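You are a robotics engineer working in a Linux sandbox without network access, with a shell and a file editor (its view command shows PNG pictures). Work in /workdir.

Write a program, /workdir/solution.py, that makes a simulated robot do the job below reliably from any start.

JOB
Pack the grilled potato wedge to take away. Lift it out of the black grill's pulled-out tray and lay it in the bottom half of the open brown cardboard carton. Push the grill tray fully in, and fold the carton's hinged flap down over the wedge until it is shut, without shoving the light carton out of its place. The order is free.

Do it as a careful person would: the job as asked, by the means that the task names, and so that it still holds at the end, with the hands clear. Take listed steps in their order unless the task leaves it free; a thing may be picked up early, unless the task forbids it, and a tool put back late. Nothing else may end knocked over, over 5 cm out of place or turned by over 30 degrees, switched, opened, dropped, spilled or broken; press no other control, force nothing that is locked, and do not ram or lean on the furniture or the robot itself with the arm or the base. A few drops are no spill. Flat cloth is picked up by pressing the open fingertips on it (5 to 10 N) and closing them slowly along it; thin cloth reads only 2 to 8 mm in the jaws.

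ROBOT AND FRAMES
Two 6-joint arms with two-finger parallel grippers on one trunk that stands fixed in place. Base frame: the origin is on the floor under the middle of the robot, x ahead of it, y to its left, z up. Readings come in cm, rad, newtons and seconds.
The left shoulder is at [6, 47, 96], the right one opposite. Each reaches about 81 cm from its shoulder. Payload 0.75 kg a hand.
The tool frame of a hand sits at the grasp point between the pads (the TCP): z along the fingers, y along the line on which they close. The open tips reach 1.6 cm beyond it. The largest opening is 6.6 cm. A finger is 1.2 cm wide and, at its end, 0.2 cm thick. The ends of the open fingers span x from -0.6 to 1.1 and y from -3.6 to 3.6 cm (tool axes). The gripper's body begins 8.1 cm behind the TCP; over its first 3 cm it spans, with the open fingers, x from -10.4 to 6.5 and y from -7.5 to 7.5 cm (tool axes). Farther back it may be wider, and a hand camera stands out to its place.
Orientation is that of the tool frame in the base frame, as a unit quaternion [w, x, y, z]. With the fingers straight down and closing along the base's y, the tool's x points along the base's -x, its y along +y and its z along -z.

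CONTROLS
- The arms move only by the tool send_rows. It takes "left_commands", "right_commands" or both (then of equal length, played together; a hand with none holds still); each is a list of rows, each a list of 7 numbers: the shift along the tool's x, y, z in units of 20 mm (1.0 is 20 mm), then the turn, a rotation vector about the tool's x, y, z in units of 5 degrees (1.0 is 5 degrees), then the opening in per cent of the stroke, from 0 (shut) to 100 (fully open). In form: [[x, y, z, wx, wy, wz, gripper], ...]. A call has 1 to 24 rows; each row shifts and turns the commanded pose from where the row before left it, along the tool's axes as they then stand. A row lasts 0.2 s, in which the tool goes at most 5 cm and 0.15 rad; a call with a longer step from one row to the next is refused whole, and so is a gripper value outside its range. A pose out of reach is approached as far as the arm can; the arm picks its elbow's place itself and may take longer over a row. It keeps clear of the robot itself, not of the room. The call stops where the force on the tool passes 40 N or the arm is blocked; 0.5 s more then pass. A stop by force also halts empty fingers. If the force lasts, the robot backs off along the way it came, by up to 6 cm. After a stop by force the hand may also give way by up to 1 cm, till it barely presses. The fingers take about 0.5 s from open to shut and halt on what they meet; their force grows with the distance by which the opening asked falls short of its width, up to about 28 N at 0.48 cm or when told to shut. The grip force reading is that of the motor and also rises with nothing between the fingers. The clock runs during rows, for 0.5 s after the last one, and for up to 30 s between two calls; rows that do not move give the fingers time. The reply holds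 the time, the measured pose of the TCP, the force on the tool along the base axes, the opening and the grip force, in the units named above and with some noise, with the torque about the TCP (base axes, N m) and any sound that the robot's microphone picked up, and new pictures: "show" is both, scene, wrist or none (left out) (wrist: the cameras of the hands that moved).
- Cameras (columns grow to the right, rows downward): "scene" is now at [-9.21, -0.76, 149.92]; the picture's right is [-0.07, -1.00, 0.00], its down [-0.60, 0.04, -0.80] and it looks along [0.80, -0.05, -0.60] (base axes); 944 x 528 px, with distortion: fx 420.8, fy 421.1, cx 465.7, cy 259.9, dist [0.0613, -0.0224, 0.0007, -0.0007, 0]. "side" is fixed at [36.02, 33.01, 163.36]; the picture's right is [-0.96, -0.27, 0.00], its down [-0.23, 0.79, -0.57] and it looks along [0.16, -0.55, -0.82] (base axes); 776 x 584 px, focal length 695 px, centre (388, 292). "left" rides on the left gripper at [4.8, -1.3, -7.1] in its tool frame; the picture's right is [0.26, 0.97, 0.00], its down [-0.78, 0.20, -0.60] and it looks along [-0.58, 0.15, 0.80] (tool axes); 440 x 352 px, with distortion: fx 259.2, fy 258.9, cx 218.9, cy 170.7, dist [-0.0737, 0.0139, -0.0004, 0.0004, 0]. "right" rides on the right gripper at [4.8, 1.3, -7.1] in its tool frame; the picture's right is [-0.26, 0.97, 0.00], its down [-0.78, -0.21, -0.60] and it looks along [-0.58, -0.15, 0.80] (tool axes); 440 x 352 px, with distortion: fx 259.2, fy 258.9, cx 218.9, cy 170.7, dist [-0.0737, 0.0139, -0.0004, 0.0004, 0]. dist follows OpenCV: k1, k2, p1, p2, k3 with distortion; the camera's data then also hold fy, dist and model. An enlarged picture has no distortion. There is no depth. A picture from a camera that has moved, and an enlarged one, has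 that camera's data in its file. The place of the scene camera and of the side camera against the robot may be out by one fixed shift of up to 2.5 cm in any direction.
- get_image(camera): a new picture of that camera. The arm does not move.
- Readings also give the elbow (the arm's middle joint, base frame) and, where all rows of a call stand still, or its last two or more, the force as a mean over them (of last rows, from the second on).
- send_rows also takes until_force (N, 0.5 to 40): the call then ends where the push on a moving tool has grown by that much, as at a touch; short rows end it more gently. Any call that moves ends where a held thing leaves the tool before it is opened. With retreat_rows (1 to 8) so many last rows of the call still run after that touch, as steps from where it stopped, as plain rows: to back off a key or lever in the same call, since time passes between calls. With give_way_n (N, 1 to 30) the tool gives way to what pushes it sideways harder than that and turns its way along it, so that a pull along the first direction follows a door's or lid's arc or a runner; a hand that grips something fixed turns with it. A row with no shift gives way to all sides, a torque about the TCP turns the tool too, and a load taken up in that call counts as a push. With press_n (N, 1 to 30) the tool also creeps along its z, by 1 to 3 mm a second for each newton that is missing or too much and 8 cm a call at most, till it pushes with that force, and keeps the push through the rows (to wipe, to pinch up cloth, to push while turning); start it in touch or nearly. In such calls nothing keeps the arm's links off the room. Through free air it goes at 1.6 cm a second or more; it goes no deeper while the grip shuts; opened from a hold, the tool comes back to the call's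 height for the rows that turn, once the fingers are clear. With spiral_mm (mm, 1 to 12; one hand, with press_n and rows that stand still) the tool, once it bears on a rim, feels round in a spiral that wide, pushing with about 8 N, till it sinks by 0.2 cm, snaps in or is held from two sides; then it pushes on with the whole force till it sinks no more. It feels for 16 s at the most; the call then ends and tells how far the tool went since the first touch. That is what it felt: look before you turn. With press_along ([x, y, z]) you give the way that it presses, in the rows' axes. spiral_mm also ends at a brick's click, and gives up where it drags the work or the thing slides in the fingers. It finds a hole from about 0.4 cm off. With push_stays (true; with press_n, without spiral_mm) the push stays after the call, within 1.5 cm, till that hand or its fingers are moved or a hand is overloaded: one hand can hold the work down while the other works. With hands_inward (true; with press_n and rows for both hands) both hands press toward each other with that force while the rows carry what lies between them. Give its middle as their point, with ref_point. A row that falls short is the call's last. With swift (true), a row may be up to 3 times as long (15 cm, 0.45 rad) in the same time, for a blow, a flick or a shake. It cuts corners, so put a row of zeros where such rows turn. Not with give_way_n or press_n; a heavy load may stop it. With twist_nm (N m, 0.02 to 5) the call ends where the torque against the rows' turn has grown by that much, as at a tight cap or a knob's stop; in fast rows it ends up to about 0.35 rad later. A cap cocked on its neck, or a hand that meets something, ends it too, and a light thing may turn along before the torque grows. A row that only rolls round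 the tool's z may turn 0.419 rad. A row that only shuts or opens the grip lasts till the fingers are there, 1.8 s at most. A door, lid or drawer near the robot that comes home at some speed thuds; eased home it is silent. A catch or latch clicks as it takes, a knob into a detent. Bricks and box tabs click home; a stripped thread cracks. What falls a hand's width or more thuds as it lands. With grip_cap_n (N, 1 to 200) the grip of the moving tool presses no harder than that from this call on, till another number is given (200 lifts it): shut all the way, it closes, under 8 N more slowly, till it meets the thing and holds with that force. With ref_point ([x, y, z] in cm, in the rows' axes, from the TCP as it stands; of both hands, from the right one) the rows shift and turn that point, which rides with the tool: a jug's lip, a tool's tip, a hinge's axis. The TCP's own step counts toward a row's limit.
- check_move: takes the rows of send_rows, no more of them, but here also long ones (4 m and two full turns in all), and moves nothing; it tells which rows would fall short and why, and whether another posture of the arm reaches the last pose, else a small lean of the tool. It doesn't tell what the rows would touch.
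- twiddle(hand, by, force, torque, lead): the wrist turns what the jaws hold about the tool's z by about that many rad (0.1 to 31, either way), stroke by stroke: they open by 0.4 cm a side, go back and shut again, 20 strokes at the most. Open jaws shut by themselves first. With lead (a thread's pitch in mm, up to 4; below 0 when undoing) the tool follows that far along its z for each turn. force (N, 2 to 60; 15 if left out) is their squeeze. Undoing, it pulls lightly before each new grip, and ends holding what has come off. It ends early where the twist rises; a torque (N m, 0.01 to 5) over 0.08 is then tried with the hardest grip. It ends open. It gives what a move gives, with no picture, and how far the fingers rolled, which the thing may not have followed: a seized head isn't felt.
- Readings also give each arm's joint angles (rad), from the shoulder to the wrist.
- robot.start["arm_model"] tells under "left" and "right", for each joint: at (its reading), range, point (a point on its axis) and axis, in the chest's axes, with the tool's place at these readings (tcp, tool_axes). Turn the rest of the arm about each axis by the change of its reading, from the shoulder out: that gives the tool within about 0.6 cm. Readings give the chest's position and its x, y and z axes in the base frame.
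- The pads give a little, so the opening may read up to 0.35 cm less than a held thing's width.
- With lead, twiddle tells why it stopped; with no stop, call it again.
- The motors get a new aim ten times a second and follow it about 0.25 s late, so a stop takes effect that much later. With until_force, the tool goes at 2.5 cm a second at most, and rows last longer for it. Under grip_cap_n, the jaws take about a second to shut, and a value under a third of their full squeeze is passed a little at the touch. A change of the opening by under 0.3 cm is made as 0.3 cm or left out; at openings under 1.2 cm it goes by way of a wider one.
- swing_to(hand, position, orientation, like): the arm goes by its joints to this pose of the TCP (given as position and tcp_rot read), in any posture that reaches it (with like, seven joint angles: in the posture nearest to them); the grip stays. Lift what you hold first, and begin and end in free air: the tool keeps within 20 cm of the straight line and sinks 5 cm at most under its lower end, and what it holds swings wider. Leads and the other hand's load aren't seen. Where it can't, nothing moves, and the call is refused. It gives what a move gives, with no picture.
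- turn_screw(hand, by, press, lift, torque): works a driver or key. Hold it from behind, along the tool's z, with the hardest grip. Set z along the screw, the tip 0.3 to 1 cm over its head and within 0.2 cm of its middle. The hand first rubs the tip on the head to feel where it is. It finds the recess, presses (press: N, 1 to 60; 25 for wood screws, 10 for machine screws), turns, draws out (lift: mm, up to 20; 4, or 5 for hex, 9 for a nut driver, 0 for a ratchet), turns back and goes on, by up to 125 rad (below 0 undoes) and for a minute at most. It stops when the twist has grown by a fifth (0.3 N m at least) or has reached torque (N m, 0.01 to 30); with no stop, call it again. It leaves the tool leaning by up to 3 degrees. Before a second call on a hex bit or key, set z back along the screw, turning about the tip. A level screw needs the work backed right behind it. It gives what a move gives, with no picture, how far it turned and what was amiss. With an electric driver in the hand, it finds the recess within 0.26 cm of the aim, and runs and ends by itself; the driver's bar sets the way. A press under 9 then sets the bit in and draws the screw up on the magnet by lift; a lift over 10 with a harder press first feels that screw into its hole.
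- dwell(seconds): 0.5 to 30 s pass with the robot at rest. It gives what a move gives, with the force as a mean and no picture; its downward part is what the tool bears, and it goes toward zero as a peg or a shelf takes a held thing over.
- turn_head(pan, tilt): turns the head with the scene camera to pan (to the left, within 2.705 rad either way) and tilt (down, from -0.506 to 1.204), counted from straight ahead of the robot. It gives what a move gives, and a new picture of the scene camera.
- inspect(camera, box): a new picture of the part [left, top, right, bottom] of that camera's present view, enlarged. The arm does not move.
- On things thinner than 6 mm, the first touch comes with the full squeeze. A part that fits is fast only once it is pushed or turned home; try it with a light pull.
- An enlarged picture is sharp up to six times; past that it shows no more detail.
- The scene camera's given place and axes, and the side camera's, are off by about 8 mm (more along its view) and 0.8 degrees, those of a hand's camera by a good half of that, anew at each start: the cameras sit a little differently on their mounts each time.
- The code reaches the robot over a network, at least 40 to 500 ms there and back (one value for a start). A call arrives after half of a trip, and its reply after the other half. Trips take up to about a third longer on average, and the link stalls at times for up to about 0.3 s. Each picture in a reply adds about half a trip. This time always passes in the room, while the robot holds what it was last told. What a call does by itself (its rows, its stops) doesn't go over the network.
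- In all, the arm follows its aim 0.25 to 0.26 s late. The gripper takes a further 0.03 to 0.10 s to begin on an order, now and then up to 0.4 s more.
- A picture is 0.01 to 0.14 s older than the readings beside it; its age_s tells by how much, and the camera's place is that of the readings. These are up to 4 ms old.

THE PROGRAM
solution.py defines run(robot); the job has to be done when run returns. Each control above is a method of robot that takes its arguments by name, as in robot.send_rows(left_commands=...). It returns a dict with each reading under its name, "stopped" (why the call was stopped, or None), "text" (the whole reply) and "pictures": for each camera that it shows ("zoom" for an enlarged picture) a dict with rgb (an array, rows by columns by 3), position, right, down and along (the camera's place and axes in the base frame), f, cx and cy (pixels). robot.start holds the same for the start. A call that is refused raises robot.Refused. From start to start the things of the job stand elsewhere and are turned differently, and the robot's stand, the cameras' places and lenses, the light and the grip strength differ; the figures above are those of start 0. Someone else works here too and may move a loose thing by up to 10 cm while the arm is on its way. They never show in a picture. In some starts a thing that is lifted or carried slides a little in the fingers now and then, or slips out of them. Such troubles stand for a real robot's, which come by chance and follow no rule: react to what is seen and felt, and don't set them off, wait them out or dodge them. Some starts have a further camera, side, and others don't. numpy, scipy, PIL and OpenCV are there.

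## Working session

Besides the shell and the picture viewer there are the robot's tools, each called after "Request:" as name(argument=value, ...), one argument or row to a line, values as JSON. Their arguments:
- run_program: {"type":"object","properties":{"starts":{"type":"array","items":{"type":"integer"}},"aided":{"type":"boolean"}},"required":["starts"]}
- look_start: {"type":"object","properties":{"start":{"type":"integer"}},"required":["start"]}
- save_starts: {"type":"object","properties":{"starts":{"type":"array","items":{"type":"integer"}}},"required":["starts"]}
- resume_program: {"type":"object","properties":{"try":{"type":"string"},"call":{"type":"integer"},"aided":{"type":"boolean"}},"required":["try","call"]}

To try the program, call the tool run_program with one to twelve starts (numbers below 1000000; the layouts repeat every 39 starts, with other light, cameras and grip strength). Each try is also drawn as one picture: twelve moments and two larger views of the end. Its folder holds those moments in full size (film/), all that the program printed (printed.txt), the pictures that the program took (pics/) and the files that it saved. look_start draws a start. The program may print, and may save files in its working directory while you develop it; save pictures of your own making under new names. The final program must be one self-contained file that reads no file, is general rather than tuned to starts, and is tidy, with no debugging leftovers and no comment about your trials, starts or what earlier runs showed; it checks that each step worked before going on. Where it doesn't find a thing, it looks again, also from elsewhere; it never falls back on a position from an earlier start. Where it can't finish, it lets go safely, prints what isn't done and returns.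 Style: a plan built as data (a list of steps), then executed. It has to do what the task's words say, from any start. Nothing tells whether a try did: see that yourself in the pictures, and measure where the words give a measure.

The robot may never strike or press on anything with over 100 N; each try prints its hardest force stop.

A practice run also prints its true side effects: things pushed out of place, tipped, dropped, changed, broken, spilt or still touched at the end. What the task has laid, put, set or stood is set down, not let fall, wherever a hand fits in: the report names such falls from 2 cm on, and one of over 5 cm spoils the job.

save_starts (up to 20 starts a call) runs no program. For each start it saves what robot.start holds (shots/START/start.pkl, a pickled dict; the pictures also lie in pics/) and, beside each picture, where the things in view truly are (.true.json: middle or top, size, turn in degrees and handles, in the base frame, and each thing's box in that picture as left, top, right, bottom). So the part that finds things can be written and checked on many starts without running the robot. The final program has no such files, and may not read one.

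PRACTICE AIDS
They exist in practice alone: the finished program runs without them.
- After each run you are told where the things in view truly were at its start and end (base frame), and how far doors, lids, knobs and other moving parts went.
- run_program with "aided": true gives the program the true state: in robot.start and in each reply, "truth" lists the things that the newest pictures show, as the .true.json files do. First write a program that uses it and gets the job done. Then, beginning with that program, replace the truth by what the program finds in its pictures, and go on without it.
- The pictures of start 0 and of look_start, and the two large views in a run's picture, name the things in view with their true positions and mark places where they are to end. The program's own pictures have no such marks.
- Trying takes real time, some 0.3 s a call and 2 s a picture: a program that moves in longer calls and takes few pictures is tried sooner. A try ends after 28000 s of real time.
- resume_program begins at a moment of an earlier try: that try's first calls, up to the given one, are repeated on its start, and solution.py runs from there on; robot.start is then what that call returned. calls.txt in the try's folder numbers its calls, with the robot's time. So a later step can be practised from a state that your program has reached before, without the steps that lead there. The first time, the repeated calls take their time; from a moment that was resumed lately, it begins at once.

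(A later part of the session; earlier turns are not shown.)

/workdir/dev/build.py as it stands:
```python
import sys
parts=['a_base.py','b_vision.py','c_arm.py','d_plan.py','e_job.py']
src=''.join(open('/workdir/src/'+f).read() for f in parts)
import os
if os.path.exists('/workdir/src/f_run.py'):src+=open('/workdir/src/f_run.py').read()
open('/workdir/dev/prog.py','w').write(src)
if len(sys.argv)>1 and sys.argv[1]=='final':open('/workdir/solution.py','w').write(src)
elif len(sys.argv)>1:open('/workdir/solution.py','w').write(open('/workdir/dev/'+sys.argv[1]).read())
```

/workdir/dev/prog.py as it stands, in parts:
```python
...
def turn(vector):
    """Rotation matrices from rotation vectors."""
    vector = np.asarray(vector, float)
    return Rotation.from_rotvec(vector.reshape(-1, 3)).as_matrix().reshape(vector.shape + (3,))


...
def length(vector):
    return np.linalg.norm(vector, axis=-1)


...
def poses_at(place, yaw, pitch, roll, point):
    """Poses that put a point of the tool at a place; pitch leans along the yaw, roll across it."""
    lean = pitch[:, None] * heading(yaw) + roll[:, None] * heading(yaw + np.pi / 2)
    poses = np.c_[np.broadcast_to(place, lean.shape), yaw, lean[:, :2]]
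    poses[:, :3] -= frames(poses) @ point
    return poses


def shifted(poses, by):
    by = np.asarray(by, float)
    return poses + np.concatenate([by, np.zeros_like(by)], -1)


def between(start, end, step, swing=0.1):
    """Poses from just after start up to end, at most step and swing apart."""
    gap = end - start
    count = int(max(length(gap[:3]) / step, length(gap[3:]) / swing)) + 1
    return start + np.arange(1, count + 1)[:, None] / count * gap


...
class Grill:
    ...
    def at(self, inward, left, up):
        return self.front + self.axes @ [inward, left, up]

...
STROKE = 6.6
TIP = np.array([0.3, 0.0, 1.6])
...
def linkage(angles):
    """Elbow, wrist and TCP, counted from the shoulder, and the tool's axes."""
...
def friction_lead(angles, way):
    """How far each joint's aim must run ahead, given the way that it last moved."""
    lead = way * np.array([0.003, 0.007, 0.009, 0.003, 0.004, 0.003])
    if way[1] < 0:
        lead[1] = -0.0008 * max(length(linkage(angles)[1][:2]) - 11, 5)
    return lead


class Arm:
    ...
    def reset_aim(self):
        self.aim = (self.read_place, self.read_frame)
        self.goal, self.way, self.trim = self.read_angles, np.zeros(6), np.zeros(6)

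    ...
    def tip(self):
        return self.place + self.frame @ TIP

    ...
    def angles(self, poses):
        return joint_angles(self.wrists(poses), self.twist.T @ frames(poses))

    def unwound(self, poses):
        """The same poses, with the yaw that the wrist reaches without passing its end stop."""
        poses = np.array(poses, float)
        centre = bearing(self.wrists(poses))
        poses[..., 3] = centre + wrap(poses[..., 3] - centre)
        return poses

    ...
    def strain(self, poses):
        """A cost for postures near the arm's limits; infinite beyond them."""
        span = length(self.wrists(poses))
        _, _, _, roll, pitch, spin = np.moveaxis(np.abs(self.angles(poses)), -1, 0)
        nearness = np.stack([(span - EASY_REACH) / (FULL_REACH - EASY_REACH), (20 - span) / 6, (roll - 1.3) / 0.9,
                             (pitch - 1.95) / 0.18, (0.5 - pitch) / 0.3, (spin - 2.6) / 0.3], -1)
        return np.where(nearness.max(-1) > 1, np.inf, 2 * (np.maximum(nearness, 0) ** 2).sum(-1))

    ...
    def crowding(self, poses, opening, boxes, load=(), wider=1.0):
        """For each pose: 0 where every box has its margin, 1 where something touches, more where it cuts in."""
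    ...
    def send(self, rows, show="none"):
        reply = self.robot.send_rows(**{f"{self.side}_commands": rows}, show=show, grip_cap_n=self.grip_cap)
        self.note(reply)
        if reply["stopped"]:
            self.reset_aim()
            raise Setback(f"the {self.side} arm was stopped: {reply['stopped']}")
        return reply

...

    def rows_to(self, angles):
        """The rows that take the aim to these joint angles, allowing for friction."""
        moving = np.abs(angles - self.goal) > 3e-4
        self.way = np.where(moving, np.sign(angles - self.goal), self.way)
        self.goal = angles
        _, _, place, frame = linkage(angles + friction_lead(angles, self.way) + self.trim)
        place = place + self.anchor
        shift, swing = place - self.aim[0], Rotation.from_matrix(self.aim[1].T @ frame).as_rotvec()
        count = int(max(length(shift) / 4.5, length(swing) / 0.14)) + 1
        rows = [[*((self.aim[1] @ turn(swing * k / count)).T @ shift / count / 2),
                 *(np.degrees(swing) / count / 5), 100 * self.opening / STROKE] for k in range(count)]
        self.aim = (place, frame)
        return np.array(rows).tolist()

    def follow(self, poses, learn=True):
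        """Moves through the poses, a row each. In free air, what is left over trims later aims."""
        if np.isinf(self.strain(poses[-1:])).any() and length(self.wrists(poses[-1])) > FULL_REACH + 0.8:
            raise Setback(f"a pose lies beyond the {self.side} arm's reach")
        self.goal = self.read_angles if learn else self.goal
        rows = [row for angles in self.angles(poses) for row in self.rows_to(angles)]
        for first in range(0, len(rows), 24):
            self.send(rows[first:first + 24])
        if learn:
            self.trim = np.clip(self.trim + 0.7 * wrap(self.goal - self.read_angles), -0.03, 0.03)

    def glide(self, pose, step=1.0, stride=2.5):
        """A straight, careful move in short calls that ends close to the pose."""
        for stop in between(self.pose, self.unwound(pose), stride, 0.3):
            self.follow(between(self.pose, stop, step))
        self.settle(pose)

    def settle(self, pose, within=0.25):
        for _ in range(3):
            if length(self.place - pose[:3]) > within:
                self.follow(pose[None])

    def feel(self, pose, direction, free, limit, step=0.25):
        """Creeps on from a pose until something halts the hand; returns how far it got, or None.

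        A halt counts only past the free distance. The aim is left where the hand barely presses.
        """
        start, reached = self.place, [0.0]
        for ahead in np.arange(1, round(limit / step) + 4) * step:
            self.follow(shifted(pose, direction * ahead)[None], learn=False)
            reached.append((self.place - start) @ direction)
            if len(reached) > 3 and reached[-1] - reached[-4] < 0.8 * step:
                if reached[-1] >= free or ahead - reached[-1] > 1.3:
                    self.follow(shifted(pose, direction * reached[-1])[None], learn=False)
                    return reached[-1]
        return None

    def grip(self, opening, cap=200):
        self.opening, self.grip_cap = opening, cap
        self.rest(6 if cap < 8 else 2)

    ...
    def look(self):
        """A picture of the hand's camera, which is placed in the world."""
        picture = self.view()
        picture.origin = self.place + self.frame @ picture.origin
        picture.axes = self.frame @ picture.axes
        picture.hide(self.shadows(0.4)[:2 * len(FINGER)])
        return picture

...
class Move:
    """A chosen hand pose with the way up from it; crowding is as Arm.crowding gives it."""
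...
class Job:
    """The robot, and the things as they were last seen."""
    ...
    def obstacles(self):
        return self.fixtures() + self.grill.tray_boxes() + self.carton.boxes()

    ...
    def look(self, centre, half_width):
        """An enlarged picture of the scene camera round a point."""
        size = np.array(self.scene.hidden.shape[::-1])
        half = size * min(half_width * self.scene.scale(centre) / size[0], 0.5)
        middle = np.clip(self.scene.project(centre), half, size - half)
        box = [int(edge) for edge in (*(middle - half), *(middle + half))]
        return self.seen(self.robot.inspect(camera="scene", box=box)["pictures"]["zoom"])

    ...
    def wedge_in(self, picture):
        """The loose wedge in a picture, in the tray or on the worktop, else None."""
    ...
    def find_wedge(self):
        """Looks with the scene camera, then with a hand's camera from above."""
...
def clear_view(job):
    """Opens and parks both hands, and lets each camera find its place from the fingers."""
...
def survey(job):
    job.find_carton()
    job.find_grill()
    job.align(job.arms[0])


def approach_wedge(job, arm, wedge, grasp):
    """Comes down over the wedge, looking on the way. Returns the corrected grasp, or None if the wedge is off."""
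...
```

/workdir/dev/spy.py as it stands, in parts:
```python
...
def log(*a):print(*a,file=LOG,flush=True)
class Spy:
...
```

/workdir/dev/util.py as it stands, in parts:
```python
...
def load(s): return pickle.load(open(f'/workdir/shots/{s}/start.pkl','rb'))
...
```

View /tmp/m.png

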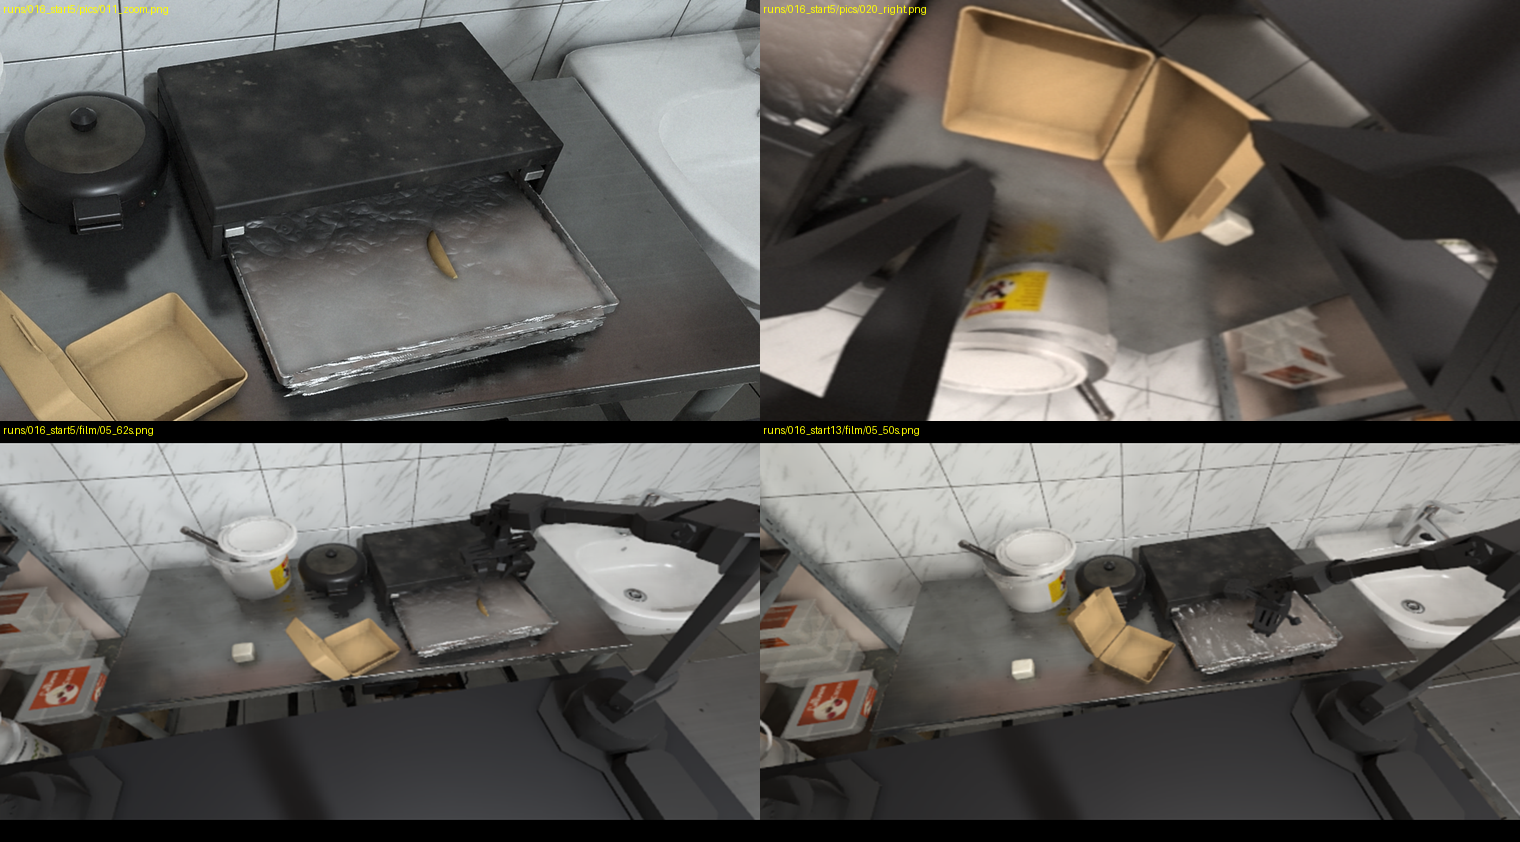

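```bash
cd /workdir; python3 - <<'E'
p='src/c_arm.py';s=open(p).read()
a=s.index("    def rows_to(self, angles):");b=s.index("    def follow(")
s=s[:a]+'''    def rows_to(self, angles):
        """The rows that take the aim to these joint angles, allowing for friction."""
        moving = np.abs(angles - self.goal) > 3e-4
        self.way = np.where(moving, np.sign(angles - self.goal), self.way)
        self.goal = angles
        _, _, place, frame = linkage(angles + friction_lead(angles, self.way) + self.trim)
        return self.rows_for(place + self.anchor, frame)

    def rows_for(self, place, frame):
        shift, swing = place - self.aim[0], Rotation.from_matrix(self.aim[1].T @ frame).as_rotvec()
        count = int(max(length(shift) / 4.5, length(swing) / 0.14)) + 1
        rows = [[*((self.aim[1] @ turn(swing * k / count)).T @ shift / count / 2),
                 *(np.degrees(swing) / count / 5), 100 * self.opening / STROKE] for k in range(count)]
        self.aim = (place, frame)
        return np.array(rows).tolist()

    def relax(self):
        """Takes the aim back to where the hand is, so that it touches without pressing."""
        rows = self.rows_for(self.read_place, self.read_frame)
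        self.reset_aim()
        self.send(rows)

'''+s[b:]
a=s.index("    def feel(");b=s.index("    def grip(")
s=s[:a]+'''    def feel(self, pose, direction, free, limit, step=0.2):
        """Creeps on from a pose until something halts the hand; returns how far it got, or None.

        Within the free distance only a firm halt counts.
        """
        start, reached = (self.place - pose[:3]) @ direction, 0.0
        for ahead in np.arange(1, round(limit / step) + 3) * step:
            self.follow(shifted(pose, direction * (start + ahead))[None], learn=False)
            before, reached = reached, (self.place - pose[:3]) @ direction - start
            if reached - before < 0.4 * step and ahead - reached > (0.6 * step if start + reached > free else 0.8):
                self.relax()
                return start + reached
        return None

'''+s[b:]
open(p,'w').write(s)
E
cat > dev/x3.py <<'E'
import sys,random,json;sys.path.insert(0,'/workdir/dev')
from spy import *
from prog import *
def quiet(f,*a):
    try:f(*a);return True
    except Setback as e:return False
def W():
    t=TRUTH['potato wedge'];return f"{t['centre']} t{t.get('tilt')}"
def one(*a):return poses_at(a[0],*[np.array([v],float) for v in a[1:]],TIP)
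def run(robot):
    job=prog.Job(Spy(robot));arm=job.arms[0]
    cfg=json.load(open('/workdir/dev/cfg.json'))
    try:
        prog.clear_view(job);prog.survey(job)
        for mode,d in cfg['trials']:
            w=job.wedge_in(arm.look()) or job.find_wedge()
            opts=[]
            for fl in(0,np.pi):
                pose=arm.unwound(one(w.foot+Z*0.22,w.yaw+fl,0,-np.cos(fl)*0.17))
                opts.append((arm.strain(pose)[0]+12*arm.crowding(pose,2.7,job.obstacles())[0]**2+0.3*abs(arm.angles(pose)[0,5]),fl,pose[0]))
            cost,fl,pose=min(opts)
            if cost>10:print('noroom');return
            g=prog.approach_wedge(job,arm,w,Move(pose,Z,2.7,0,0))
            if g is None:log('no');continue
            above=shifted(g.pose,1.0*Z);arm.glide(above);arm.feel(above,-Z,0.2,2.5)
            quiet(arm.grip,0,4);w0=arm.width;floor=arm.tip[2]-0.22;res=f'{mode} {d} pinch {w0}'
            try:
                for k in(0.15,0.3):arm.follow(shifted(arm.pose,0.15*Z)[None],learn=False)
                arm.glide(shifted(arm.pose,1.8*Z))
                G=job.grill;side=1 if np.sin(arm.pose[3])>-0.3 else -1;yaw=G.yaw+side*np.pi/2
                spot=G.at(-11,17.8-d,0);spot[2]=floor+0.15
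                P=arm.unwound(one(spot,yaw,side*0.25,-np.cos(fl)*0.17))[0]
                arm.follow(between(arm.pose,shifted(P,2.3*Z),2.5));arm.settle(shifted(P,2.3*Z),0.2);res+=f' over {W()} {arm.width}'
                arm.glide(shifted(P,1.3*Z));arm.look()
                if mode=='a':r=arm.feel(shifted(P,1.3*Z),-Z,0.9,2)
                else:
                    arm.follow(shifted(P,1.05*Z)[None]);arm.follow(shifted(P,0.85*Z)[None]);arm.grip(2.4);res+=f' open {W()}';arm.look()
                    r=arm.feel(shifted(P,0.85*Z),-Z,0.3,2);quiet(arm.grip,0,4)
                arm.look();res+=f' r{r:.2f} deep {arm.width} {W()}'
                arm.glide(shifted(P,2.3*Z));P=shifted(P,2.3*Z-7*Y);arm.glide(P);ws=[arm.width];res+=' depth %.2f'%(arm.read_place[2]-TRUTH['potato wedge']['centre'][2])
                for k in range(8):
                    for e in(-1.5*X,2*Y,-2*Y,0*X):
                        arm.follow(between(arm.pose,shifted(P,e),2))
                        if arm.width!=ws[-1]:ws.append(arm.width)
                res+=f' held {ws}'
                arm.feel(shifted(P,-1.2*Z),-Z,0.3,2)
            except Setback as e:res+=' LOST'
            print(res)
            arm.grip(4.0);arm.glide(shifted(arm.pose,9*Z))
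    except Exception:log(traceback.format_exc());print('failed',traceback.format_exc()[-300:])
E
echo '{"trials":[["b",2.1],["a",2.1],["b",2.6]]}' > dev/cfg.json
python3 dev/build.py x3.py
```

```text
(no output)
```

Request:
run_program(
  starts=[5,13,3],
  aided=true,
)

```text
start 5: the program ran to its end; ended at 220 s after 212 calls; force stops 0; side effects: none; picture: runs/017_start5/film.png
truly, at the start (base frame, cm): potato wedge middle [43.3, -39.1, 82.7], turned 0.0 degrees; burger box top [33.9, -6.5, 80.2], turned 24.0 degrees; grill tray middle [40.2, -35.2, 82.2], slid to 17.0 (shut 0.0, open 19.0); burger box lid middle [29.3, 3.8, 89.0], turned to 110.2 degrees (shut 0.0, open 165.0); mince toast middle [43.0, 77.0, 97.8], turned -20.0 degrees; glass plate middle [43.0, 77.0, 96.7], turned -90.0 degrees; baking tray middle [53.5, 77.5, 96.2], turned 0.0 degrees; party grill middle [61.5, -34.0, 84.6], turned -86.0 degrees; tongs middle [62.1, 77.9, 97.5], turned -20.0 degrees; white cheese piece middle [38.0, 20.0, 81.5], turned -90.0 degrees; food box middle [62.8, 78.5, 98.9], turned 0.0 degrees; burger box middle [33.9, -6.5, 81.8], turned 24.0 degrees; olive tongs middle [66.6, 20.4, 90.7], turned -85.0 degrees; tongs arm middle [64.1, 79.6, 97.4], turned to -0.0 degrees (shut 0.0, open 15.0)
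truly, at the end (base frame, cm): potato wedge middle [36.9, -28.2, 82.7], turned 89.0 degrees; burger box top [33.9, -6.5, 80.2], turned 24.0 degrees; grill tray middle [40.3, -35.2, 82.2], slid to 16.99 (shut 0.0, open 19.0); burger box lid middle [29.3, 3.8, 89.0], turned to 110.2 degrees (shut 0.0, open 165.0); burger box middle [33.9, -6.5, 81.8], turned 24.0 degrees; party grill middle [61.5, -34.0, 84.6], turned -86.0 degrees; waffle iron lid middle [63.2, -3.5, 86.5], turned to -0.0 degrees (shut 0.0, open 84.0); grill plug middle [31.6, -15.5, 59.3], turned -149.0 degrees; mince toast middle [43.0, 77.0, 97.8], turned -20.0 degrees; waffle iron middle [62.8, -3.5, 83.0], turned -90.0 degrees; glass plate middle [43.0, 77.0, 96.7], turned -90.0 degrees; grill cord middle [55.2, -38.6, 58.5]; white cheese piece middle [38.0, 20.0, 81.5], turned -90.0 degrees; baking tray middle [53.5, 77.5, 96.2], turned 0.0 degrees
truly, parts that move: grill tray slides from 0 (shut) to 190 (open) mm: 170 at the start, 162.2 to 170 on the way, 169.9 at the end; burger box lid turns from 0 (shut) to 165 (open) degrees: 110.2 at the start, 110.2 to 110.2 on the way, 110.2 at the end; tongs arm turns from 0 (shut) to 15 (open) degrees: -0 at the start, -0 to -0 on the way, -0 at the end; waffle iron lid turns from 0 (shut) to 84 (open) degrees: -0 at the start, -0 to -0 on the way, -0 at the end
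b 2.1 pinch 1.43 over [37.2, -20.7, 85.4] t13 1.43 open [37.2, -20.7, 83.3] t20 r0.91 deep 1.65 [36.9, -20.7, 83.3] t24 LOST
a 2.1 pinch 1.39 over [37.2, -20.9, 85.2] t14 1.39 r1.31 deep 1.63 [37.6, -20.6, 83.4] t11 depth 0.42 LOST
b 2.6 pinch 1.41 over [37.2, -21.5, 85.1] t14 1.41 open [37.6, -21.2, 82.7] t0 r0.73 deep 1.34 [37.4, -21.1, 82.8] t0 depth 1.10 held [1.32]

start 13: the program ran to its end; ended at 211 s after 167 calls; force stops 0; side effects: none; picture: runs/017_start13/film.png
truly, at the start (base frame, cm): potato wedge middle [34.5, -42.0, 82.7], turned 54.0 degrees; burger box top [31.9, -10.7, 80.2], turned -41.0 degrees; grill tray middle [35.2, -40.2, 82.2], slid to 17.0 (shut 0.0, open 19.0); burger box lid middle [39.2, -2.1, 89.0], turned to 110.2 degrees (shut 0.0, open 165.0); mince toast middle [38.0, 72.0, 97.8], turned -20.0 degrees; glass plate middle [38.0, 72.0, 96.7], turned -90.0 degrees; baking tray middle [48.5, 72.5, 96.2], turned 0.0 degrees; party grill middle [56.5, -39.0, 84.6], turned -86.0 degrees; tongs middle [57.2, 72.9, 97.5], turned -20.0 degrees; food box middle [57.8, 73.5, 98.9], turned 0.0 degrees; tongs arm middle [59.2, 74.5, 97.4], turned to -0.0 degrees (shut 0.0, open 15.0); burger box middle [31.9, -10.7, 81.8], turned -41.0 degrees; olive tongs middle [61.6, 15.4, 90.7], turned -85.0 degrees; white cheese piece middle [33.0, 15.0, 81.5], turned -90.0 degrees; pail handle middle [27.4, 71.5, 75.2], turned to -0.0 degrees (shut 0.0, open 234.0); olive tongs arm middle [59.7, 13.5, 88.8], turned to -0.0 degrees (shut 0.0, open 7.0)
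truly, at the end (base frame, cm): potato wedge middle [32.2, -30.4, 82.7], turned 90.0 degrees; burger box top [31.9, -10.7, 80.2], turned -41.0 degrees; grill tray middle [35.7, -40.2, 82.2], slid to 16.55 (shut 0.0, open 19.0); burger box lid middle [39.2, -2.1, 89.0], turned to 110.2 degrees (shut 0.0, open 165.0); burger box middle [31.9, -10.7, 81.8], turned -41.0 degrees; party grill middle [56.5, -39.0, 84.6], turned -86.0 degrees; mince toast middle [38.0, 72.0, 97.8], turned -20.0 degrees; glass plate middle [38.0, 72.0, 96.7], turned -90.0 degrees; waffle iron lid middle [58.2, -8.5, 86.5], turned to -0.0 degrees (shut 0.0, open 84.0); waffle iron middle [57.8, -8.5, 83.0], turned -90.0 degrees; baking tray middle [48.5, 72.5, 96.2], turned 0.0 degrees; roast peppers jar middle [57.2, 69.0, 136.6], turned -20.0 degrees; tongs middle [57.2, 72.9, 97.5], turned -20.0 degrees; food box middle [57.8, 73.5, 98.9], turned 0.0 degrees; tongs arm middle [59.2, 74.5, 97.4], turned to -0.0 degrees (shut 0.0, open 15.0); sunflower oil bottle middle [24.5, 85.0, 108.9], turned -15.0 degrees
truly, parts that move: grill tray slides from 0 (shut) to 190 (open) mm: 170 at the start, 165.4 to 170 on the way, 165.5 at the end; burger box lid turns from 0 (shut) to 165 (open) degrees: 110.2 at the start, 110.2 to 110.2 on the way, 110.2 at the end; tongs arm turns from 0 (shut) to 15 (open) degrees: -0 at the start, -0 to -0 on the way, -0 at the end; pail handle turns from 0 (shut) to 234 (open) degrees: -0 at the start, -0 to -0 on the way, -0 at the end; olive tongs arm turns from 0 (shut) to 7 (open) degrees: -0 at the start, -0 to -0 on the way, -0 at the end; grill switch turns from -26 (shut) to 26 (open) degrees: -26 at the start, -26 to -26 on the way, -26 at the end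; waffle iron lid turns from 0 (shut) to 84 (open) degrees: -0 at the start, -0 to -0 on the way, -0 at the end
b 2.1 pinch 1.41 LOST
a 2.1 pinch 1.38 LOST
b 2.6 pinch 1.39 over [32.3, -23.9, 85.1] t15 1.38 open [32.3, -24.0, 83.6] t15 r0.79 deep 1.63 [32.2, -24.1, 83.6] t15 depth 0.31 held [1.63]

start 3: the program ran to its end; ended at 91 s after 63 calls; force stops 0; side effects: none; picture: runs/017_start3/film.png
truly, at the start (base frame, cm): potato wedge middle [35.9, -35.5, 82.7], turned 27.0 degrees; burger box top [31.7, 5.8, 80.2], turned 14.0 degrees; grill tray middle [35.2, -35.2, 82.2], slid to 17.0 (shut 0.0, open 19.0); burger box lid middle [29.1, 16.8, 89.0], turned to 110.2 degrees (shut 0.0, open 165.0); burger box middle [31.7, 5.8, 81.8], turned 14.0 degrees; party grill middle [56.5, -34.0, 84.6], turned -86.0 degrees; pail lid middle [60.8, 13.4, 95.9], turned -90.0 degrees; waffle iron lid middle [58.2, -3.5, 86.5], turned to -0.0 degrees (shut 0.0, open 84.0); olive tongs arm middle [59.7, 18.5, 88.8], turned to -0.0 degrees (shut 0.0, open 7.0); waffle iron middle [57.8, -3.5, 83.0], turned -90.0 degrees; olive tongs middle [61.6, 20.4, 90.7], turned -85.0 degrees; olives pail middle [61.0, 16.8, 87.5], turned -28.0 degrees
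truly, at the end (base frame, cm): potato wedge middle [32.8, -20.0, 83.5], turned 91.0 degrees; burger box top [31.7, 5.8, 80.2], turned 14.0 degrees; grill tray middle [35.4, -35.2, 82.2], slid to 16.82 (shut 0.0, open 19.0); burger box lid middle [29.1, 16.8, 89.0], turned to 110.2 degrees (shut 0.0, open 165.0); party grill middle [56.5, -34.0, 84.6], turned -86.0 degrees; burger box middle [31.7, 5.8, 81.8], turned 14.0 degrees; waffle iron lid middle [58.2, -3.5, 86.5], turned to -0.0 degrees (shut 0.0, open 84.0); waffle iron middle [57.8, -3.5, 83.0], turned -90.0 degrees; mince toast middle [38.0, 77.0, 97.8], turned -20.0 degrees; glass plate middle [38.0, 77.0, 96.7], turned -90.0 degrees; baking tray middle [48.5, 77.5, 96.2], turned 0.0 degrees; white cheese piece middle [33.0, 20.0, 81.5], turned -90.0 degrees; roast peppers jar middle [57.2, 74.0, 136.6], turned -20.0 degrees; olive tongs middle [61.6, 20.4, 90.7], turned -85.0 degrees; tongs middle [57.2, 77.9, 97.5], turned -20.0 degrees; pail lid middle [60.8, 13.4, 95.9], turned -90.0 degrees
truly, parts that move: grill tray slides from 0 (shut) to 190 (open) mm: 170 at the start, 168.2 to 170 on the way, 168.2 at the end; burger box lid turns from 0 (shut) to 165 (open) degrees: 110.2 at the start, 110.2 to 110.2 on the way, 110.2 at the end; waffle iron lid turns from 0 (shut) to 84 (open) degrees: -0 at the start, -0 to -0 on the way, -0 at the end; olive tongs arm turns from 0 (shut) to 7 (open) degrees: -0 at the start, -0 to -0 on the way, -0 at the end
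b 2.1 pinch 1.39 over [32.7, -19.8, 85.3] t11 1.37 open [32.7, -19.8, 83.5] t13 r1.00 deep 1.63 [32.6, -19.8, 83.5] t13 LOST
noroom
```

```bash
cd /workdir; ls; ls runs | tail -20; wc -l src/*.py dev/*.py; cat dev/x3.py; cat dev/cfg.json
```

```text
dev
pics
runs
shots
solution.py
src
start0
011_start2
011_start3
011_start5
012_start13
012_start3
012_start5
012_start8
013_start13
013_start3
013_start5
014_start13
014_start5
015_start5
016_start13
016_start2
016_start3
016_start5
017_start13
017_start3
017_start5
   240 src/a_base.py
   315 src/b_vision.py
   269 src/c_arm.py
    92 src/d_plan.py
   275 src/e_job.py
     8 dev/build.py
    88 dev/fit0.py
    33 dev/kin.py
    57 dev/lib0.py
    14 dev/mont.py
  1191 dev/prog.py
    42 dev/spy.py
    17 dev/summ.py
    25 dev/t_feat.py
    52 dev/t_finger.py
    26 dev/t_grill0.py
    29 dev/t_hand.py
    19 dev/t_lag.py
    32 dev/t_shape.py
    18 dev/t_vis.py
    26 dev/util.py
    17 dev/w.py
    11 dev/x1.py
    70 dev/x2.py
    50 dev/x3.py
  3016 total
import sys,random,json;sys.path.insert(0,'/workdir/dev')
from spy import *
from prog import *
def quiet(f,*a):
    try:f(*a);return True
    except Setback as e:return False
def W():
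    t=TRUTH['potato wedge'];return f"{t['centre']} t{t.get('tilt')}"
def one(*a):return poses_at(a[0],*[np.array([v],float) for v in a[1:]],TIP)
def run(robot):
    job=prog.Job(Spy(robot));arm=job.arms[0]
    cfg=json.load(open('/workdir/dev/cfg.json'))
    try:
        prog.clear_view(job);prog.survey(job)
        for mode,d in cfg['trials']:
            w=job.wedge_in(arm.look()) or job.find_wedge()
            opts=[]
            for fl in(0,np.pi):
                pose=arm.unwound(one(w.foot+Z*0.22,w.yaw+fl,0,-np.cos(fl)*0.17))
                opts.append((arm.strain(pose)[0]+12*arm.crowding(pose,2.7,job.obstacles())[0]**2+0.3*abs(arm.angles(pose)[0,5]),fl,pose[0]))
            cost,fl,pose=min(opts)
            if cost>10:print('noroom');return
            g=prog.approach_wedge(job,arm,w,Move(pose,Z,2.7,0,0))
            if g is None:log('no');continue
            above=shifted(g.pose,1.0*Z);arm.glide(above);arm.feel(above,-Z,0.2,2.5)
            quiet(arm.grip,0,4);w0=arm.width;floor=arm.tip[2]-0.22;res=f'{mode} {d} pinch {w0}'
            try:
                for k in(0.15,0.3):arm.follow(shifted(arm.pose,0.15*Z)[None],learn=False)
                arm.glide(shifted(arm.pose,1.8*Z))
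                G=job.grill;side=1 if np.sin(arm.pose[3])>-0.3 else -1;yaw=G.yaw+side*np.pi/2
                spot=G.at(-11,17.8-d,0);spot[2]=floor+0.15
                P=arm.unwound(one(spot,yaw,side*0.25,-np.cos(fl)*0.17))[0]
                arm.follow(between(arm.pose,shifted(P,2.3*Z),2.5));arm.settle(shifted(P,2.3*Z),0.2);res+=f' over {W()} {arm.width}'
                arm.glide(shifted(P,1.3*Z));arm.look()
                if mode=='a':r=arm.feel(shifted(P,1.3*Z),-Z,0.9,2)
                else:
                    arm.follow(shifted(P,1.05*Z)[None]);arm.follow(shifted(P,0.85*Z)[None]);arm.grip(2.4);res+=f' open {W()}';arm.look()
                    r=arm.feel(shifted(P,0.85*Z),-Z,0.3,2);quiet(arm.grip,0,4)
                arm.look();res+=f' r{r:.2f} deep {arm.width} {W()}'
                arm.glide(shifted(P,2.3*Z));P=shifted(P,2.3*Z-7*Y);arm.glide(P);ws=[arm.width];res+=' depth %.2f'%(arm.read_place[2]-TRUTH['potato wedge']['centre'][2])
                for k in range(8):
                    for e in(-1.5*X,2*Y,-2*Y,0*X):
                        arm.follow(between(arm.pose,shifted(P,e),2))
                        if arm.width!=ws[-1]:ws.append(arm.width)
                res+=f' held {ws}'
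                arm.feel(shifted(P,-1.2*Z),-Z,0.3,2)
            except Setback as e:res+=' LOST'
            print(res)
            arm.grip(4.0);arm.glide(shifted(arm.pose,9*Z))
    except Exception:log(traceback.format_exc());print('failed',traceback.format_exc()[-300:])
{"trials":[["b",2.1],["a",2.1],["b",2.6]]}
```

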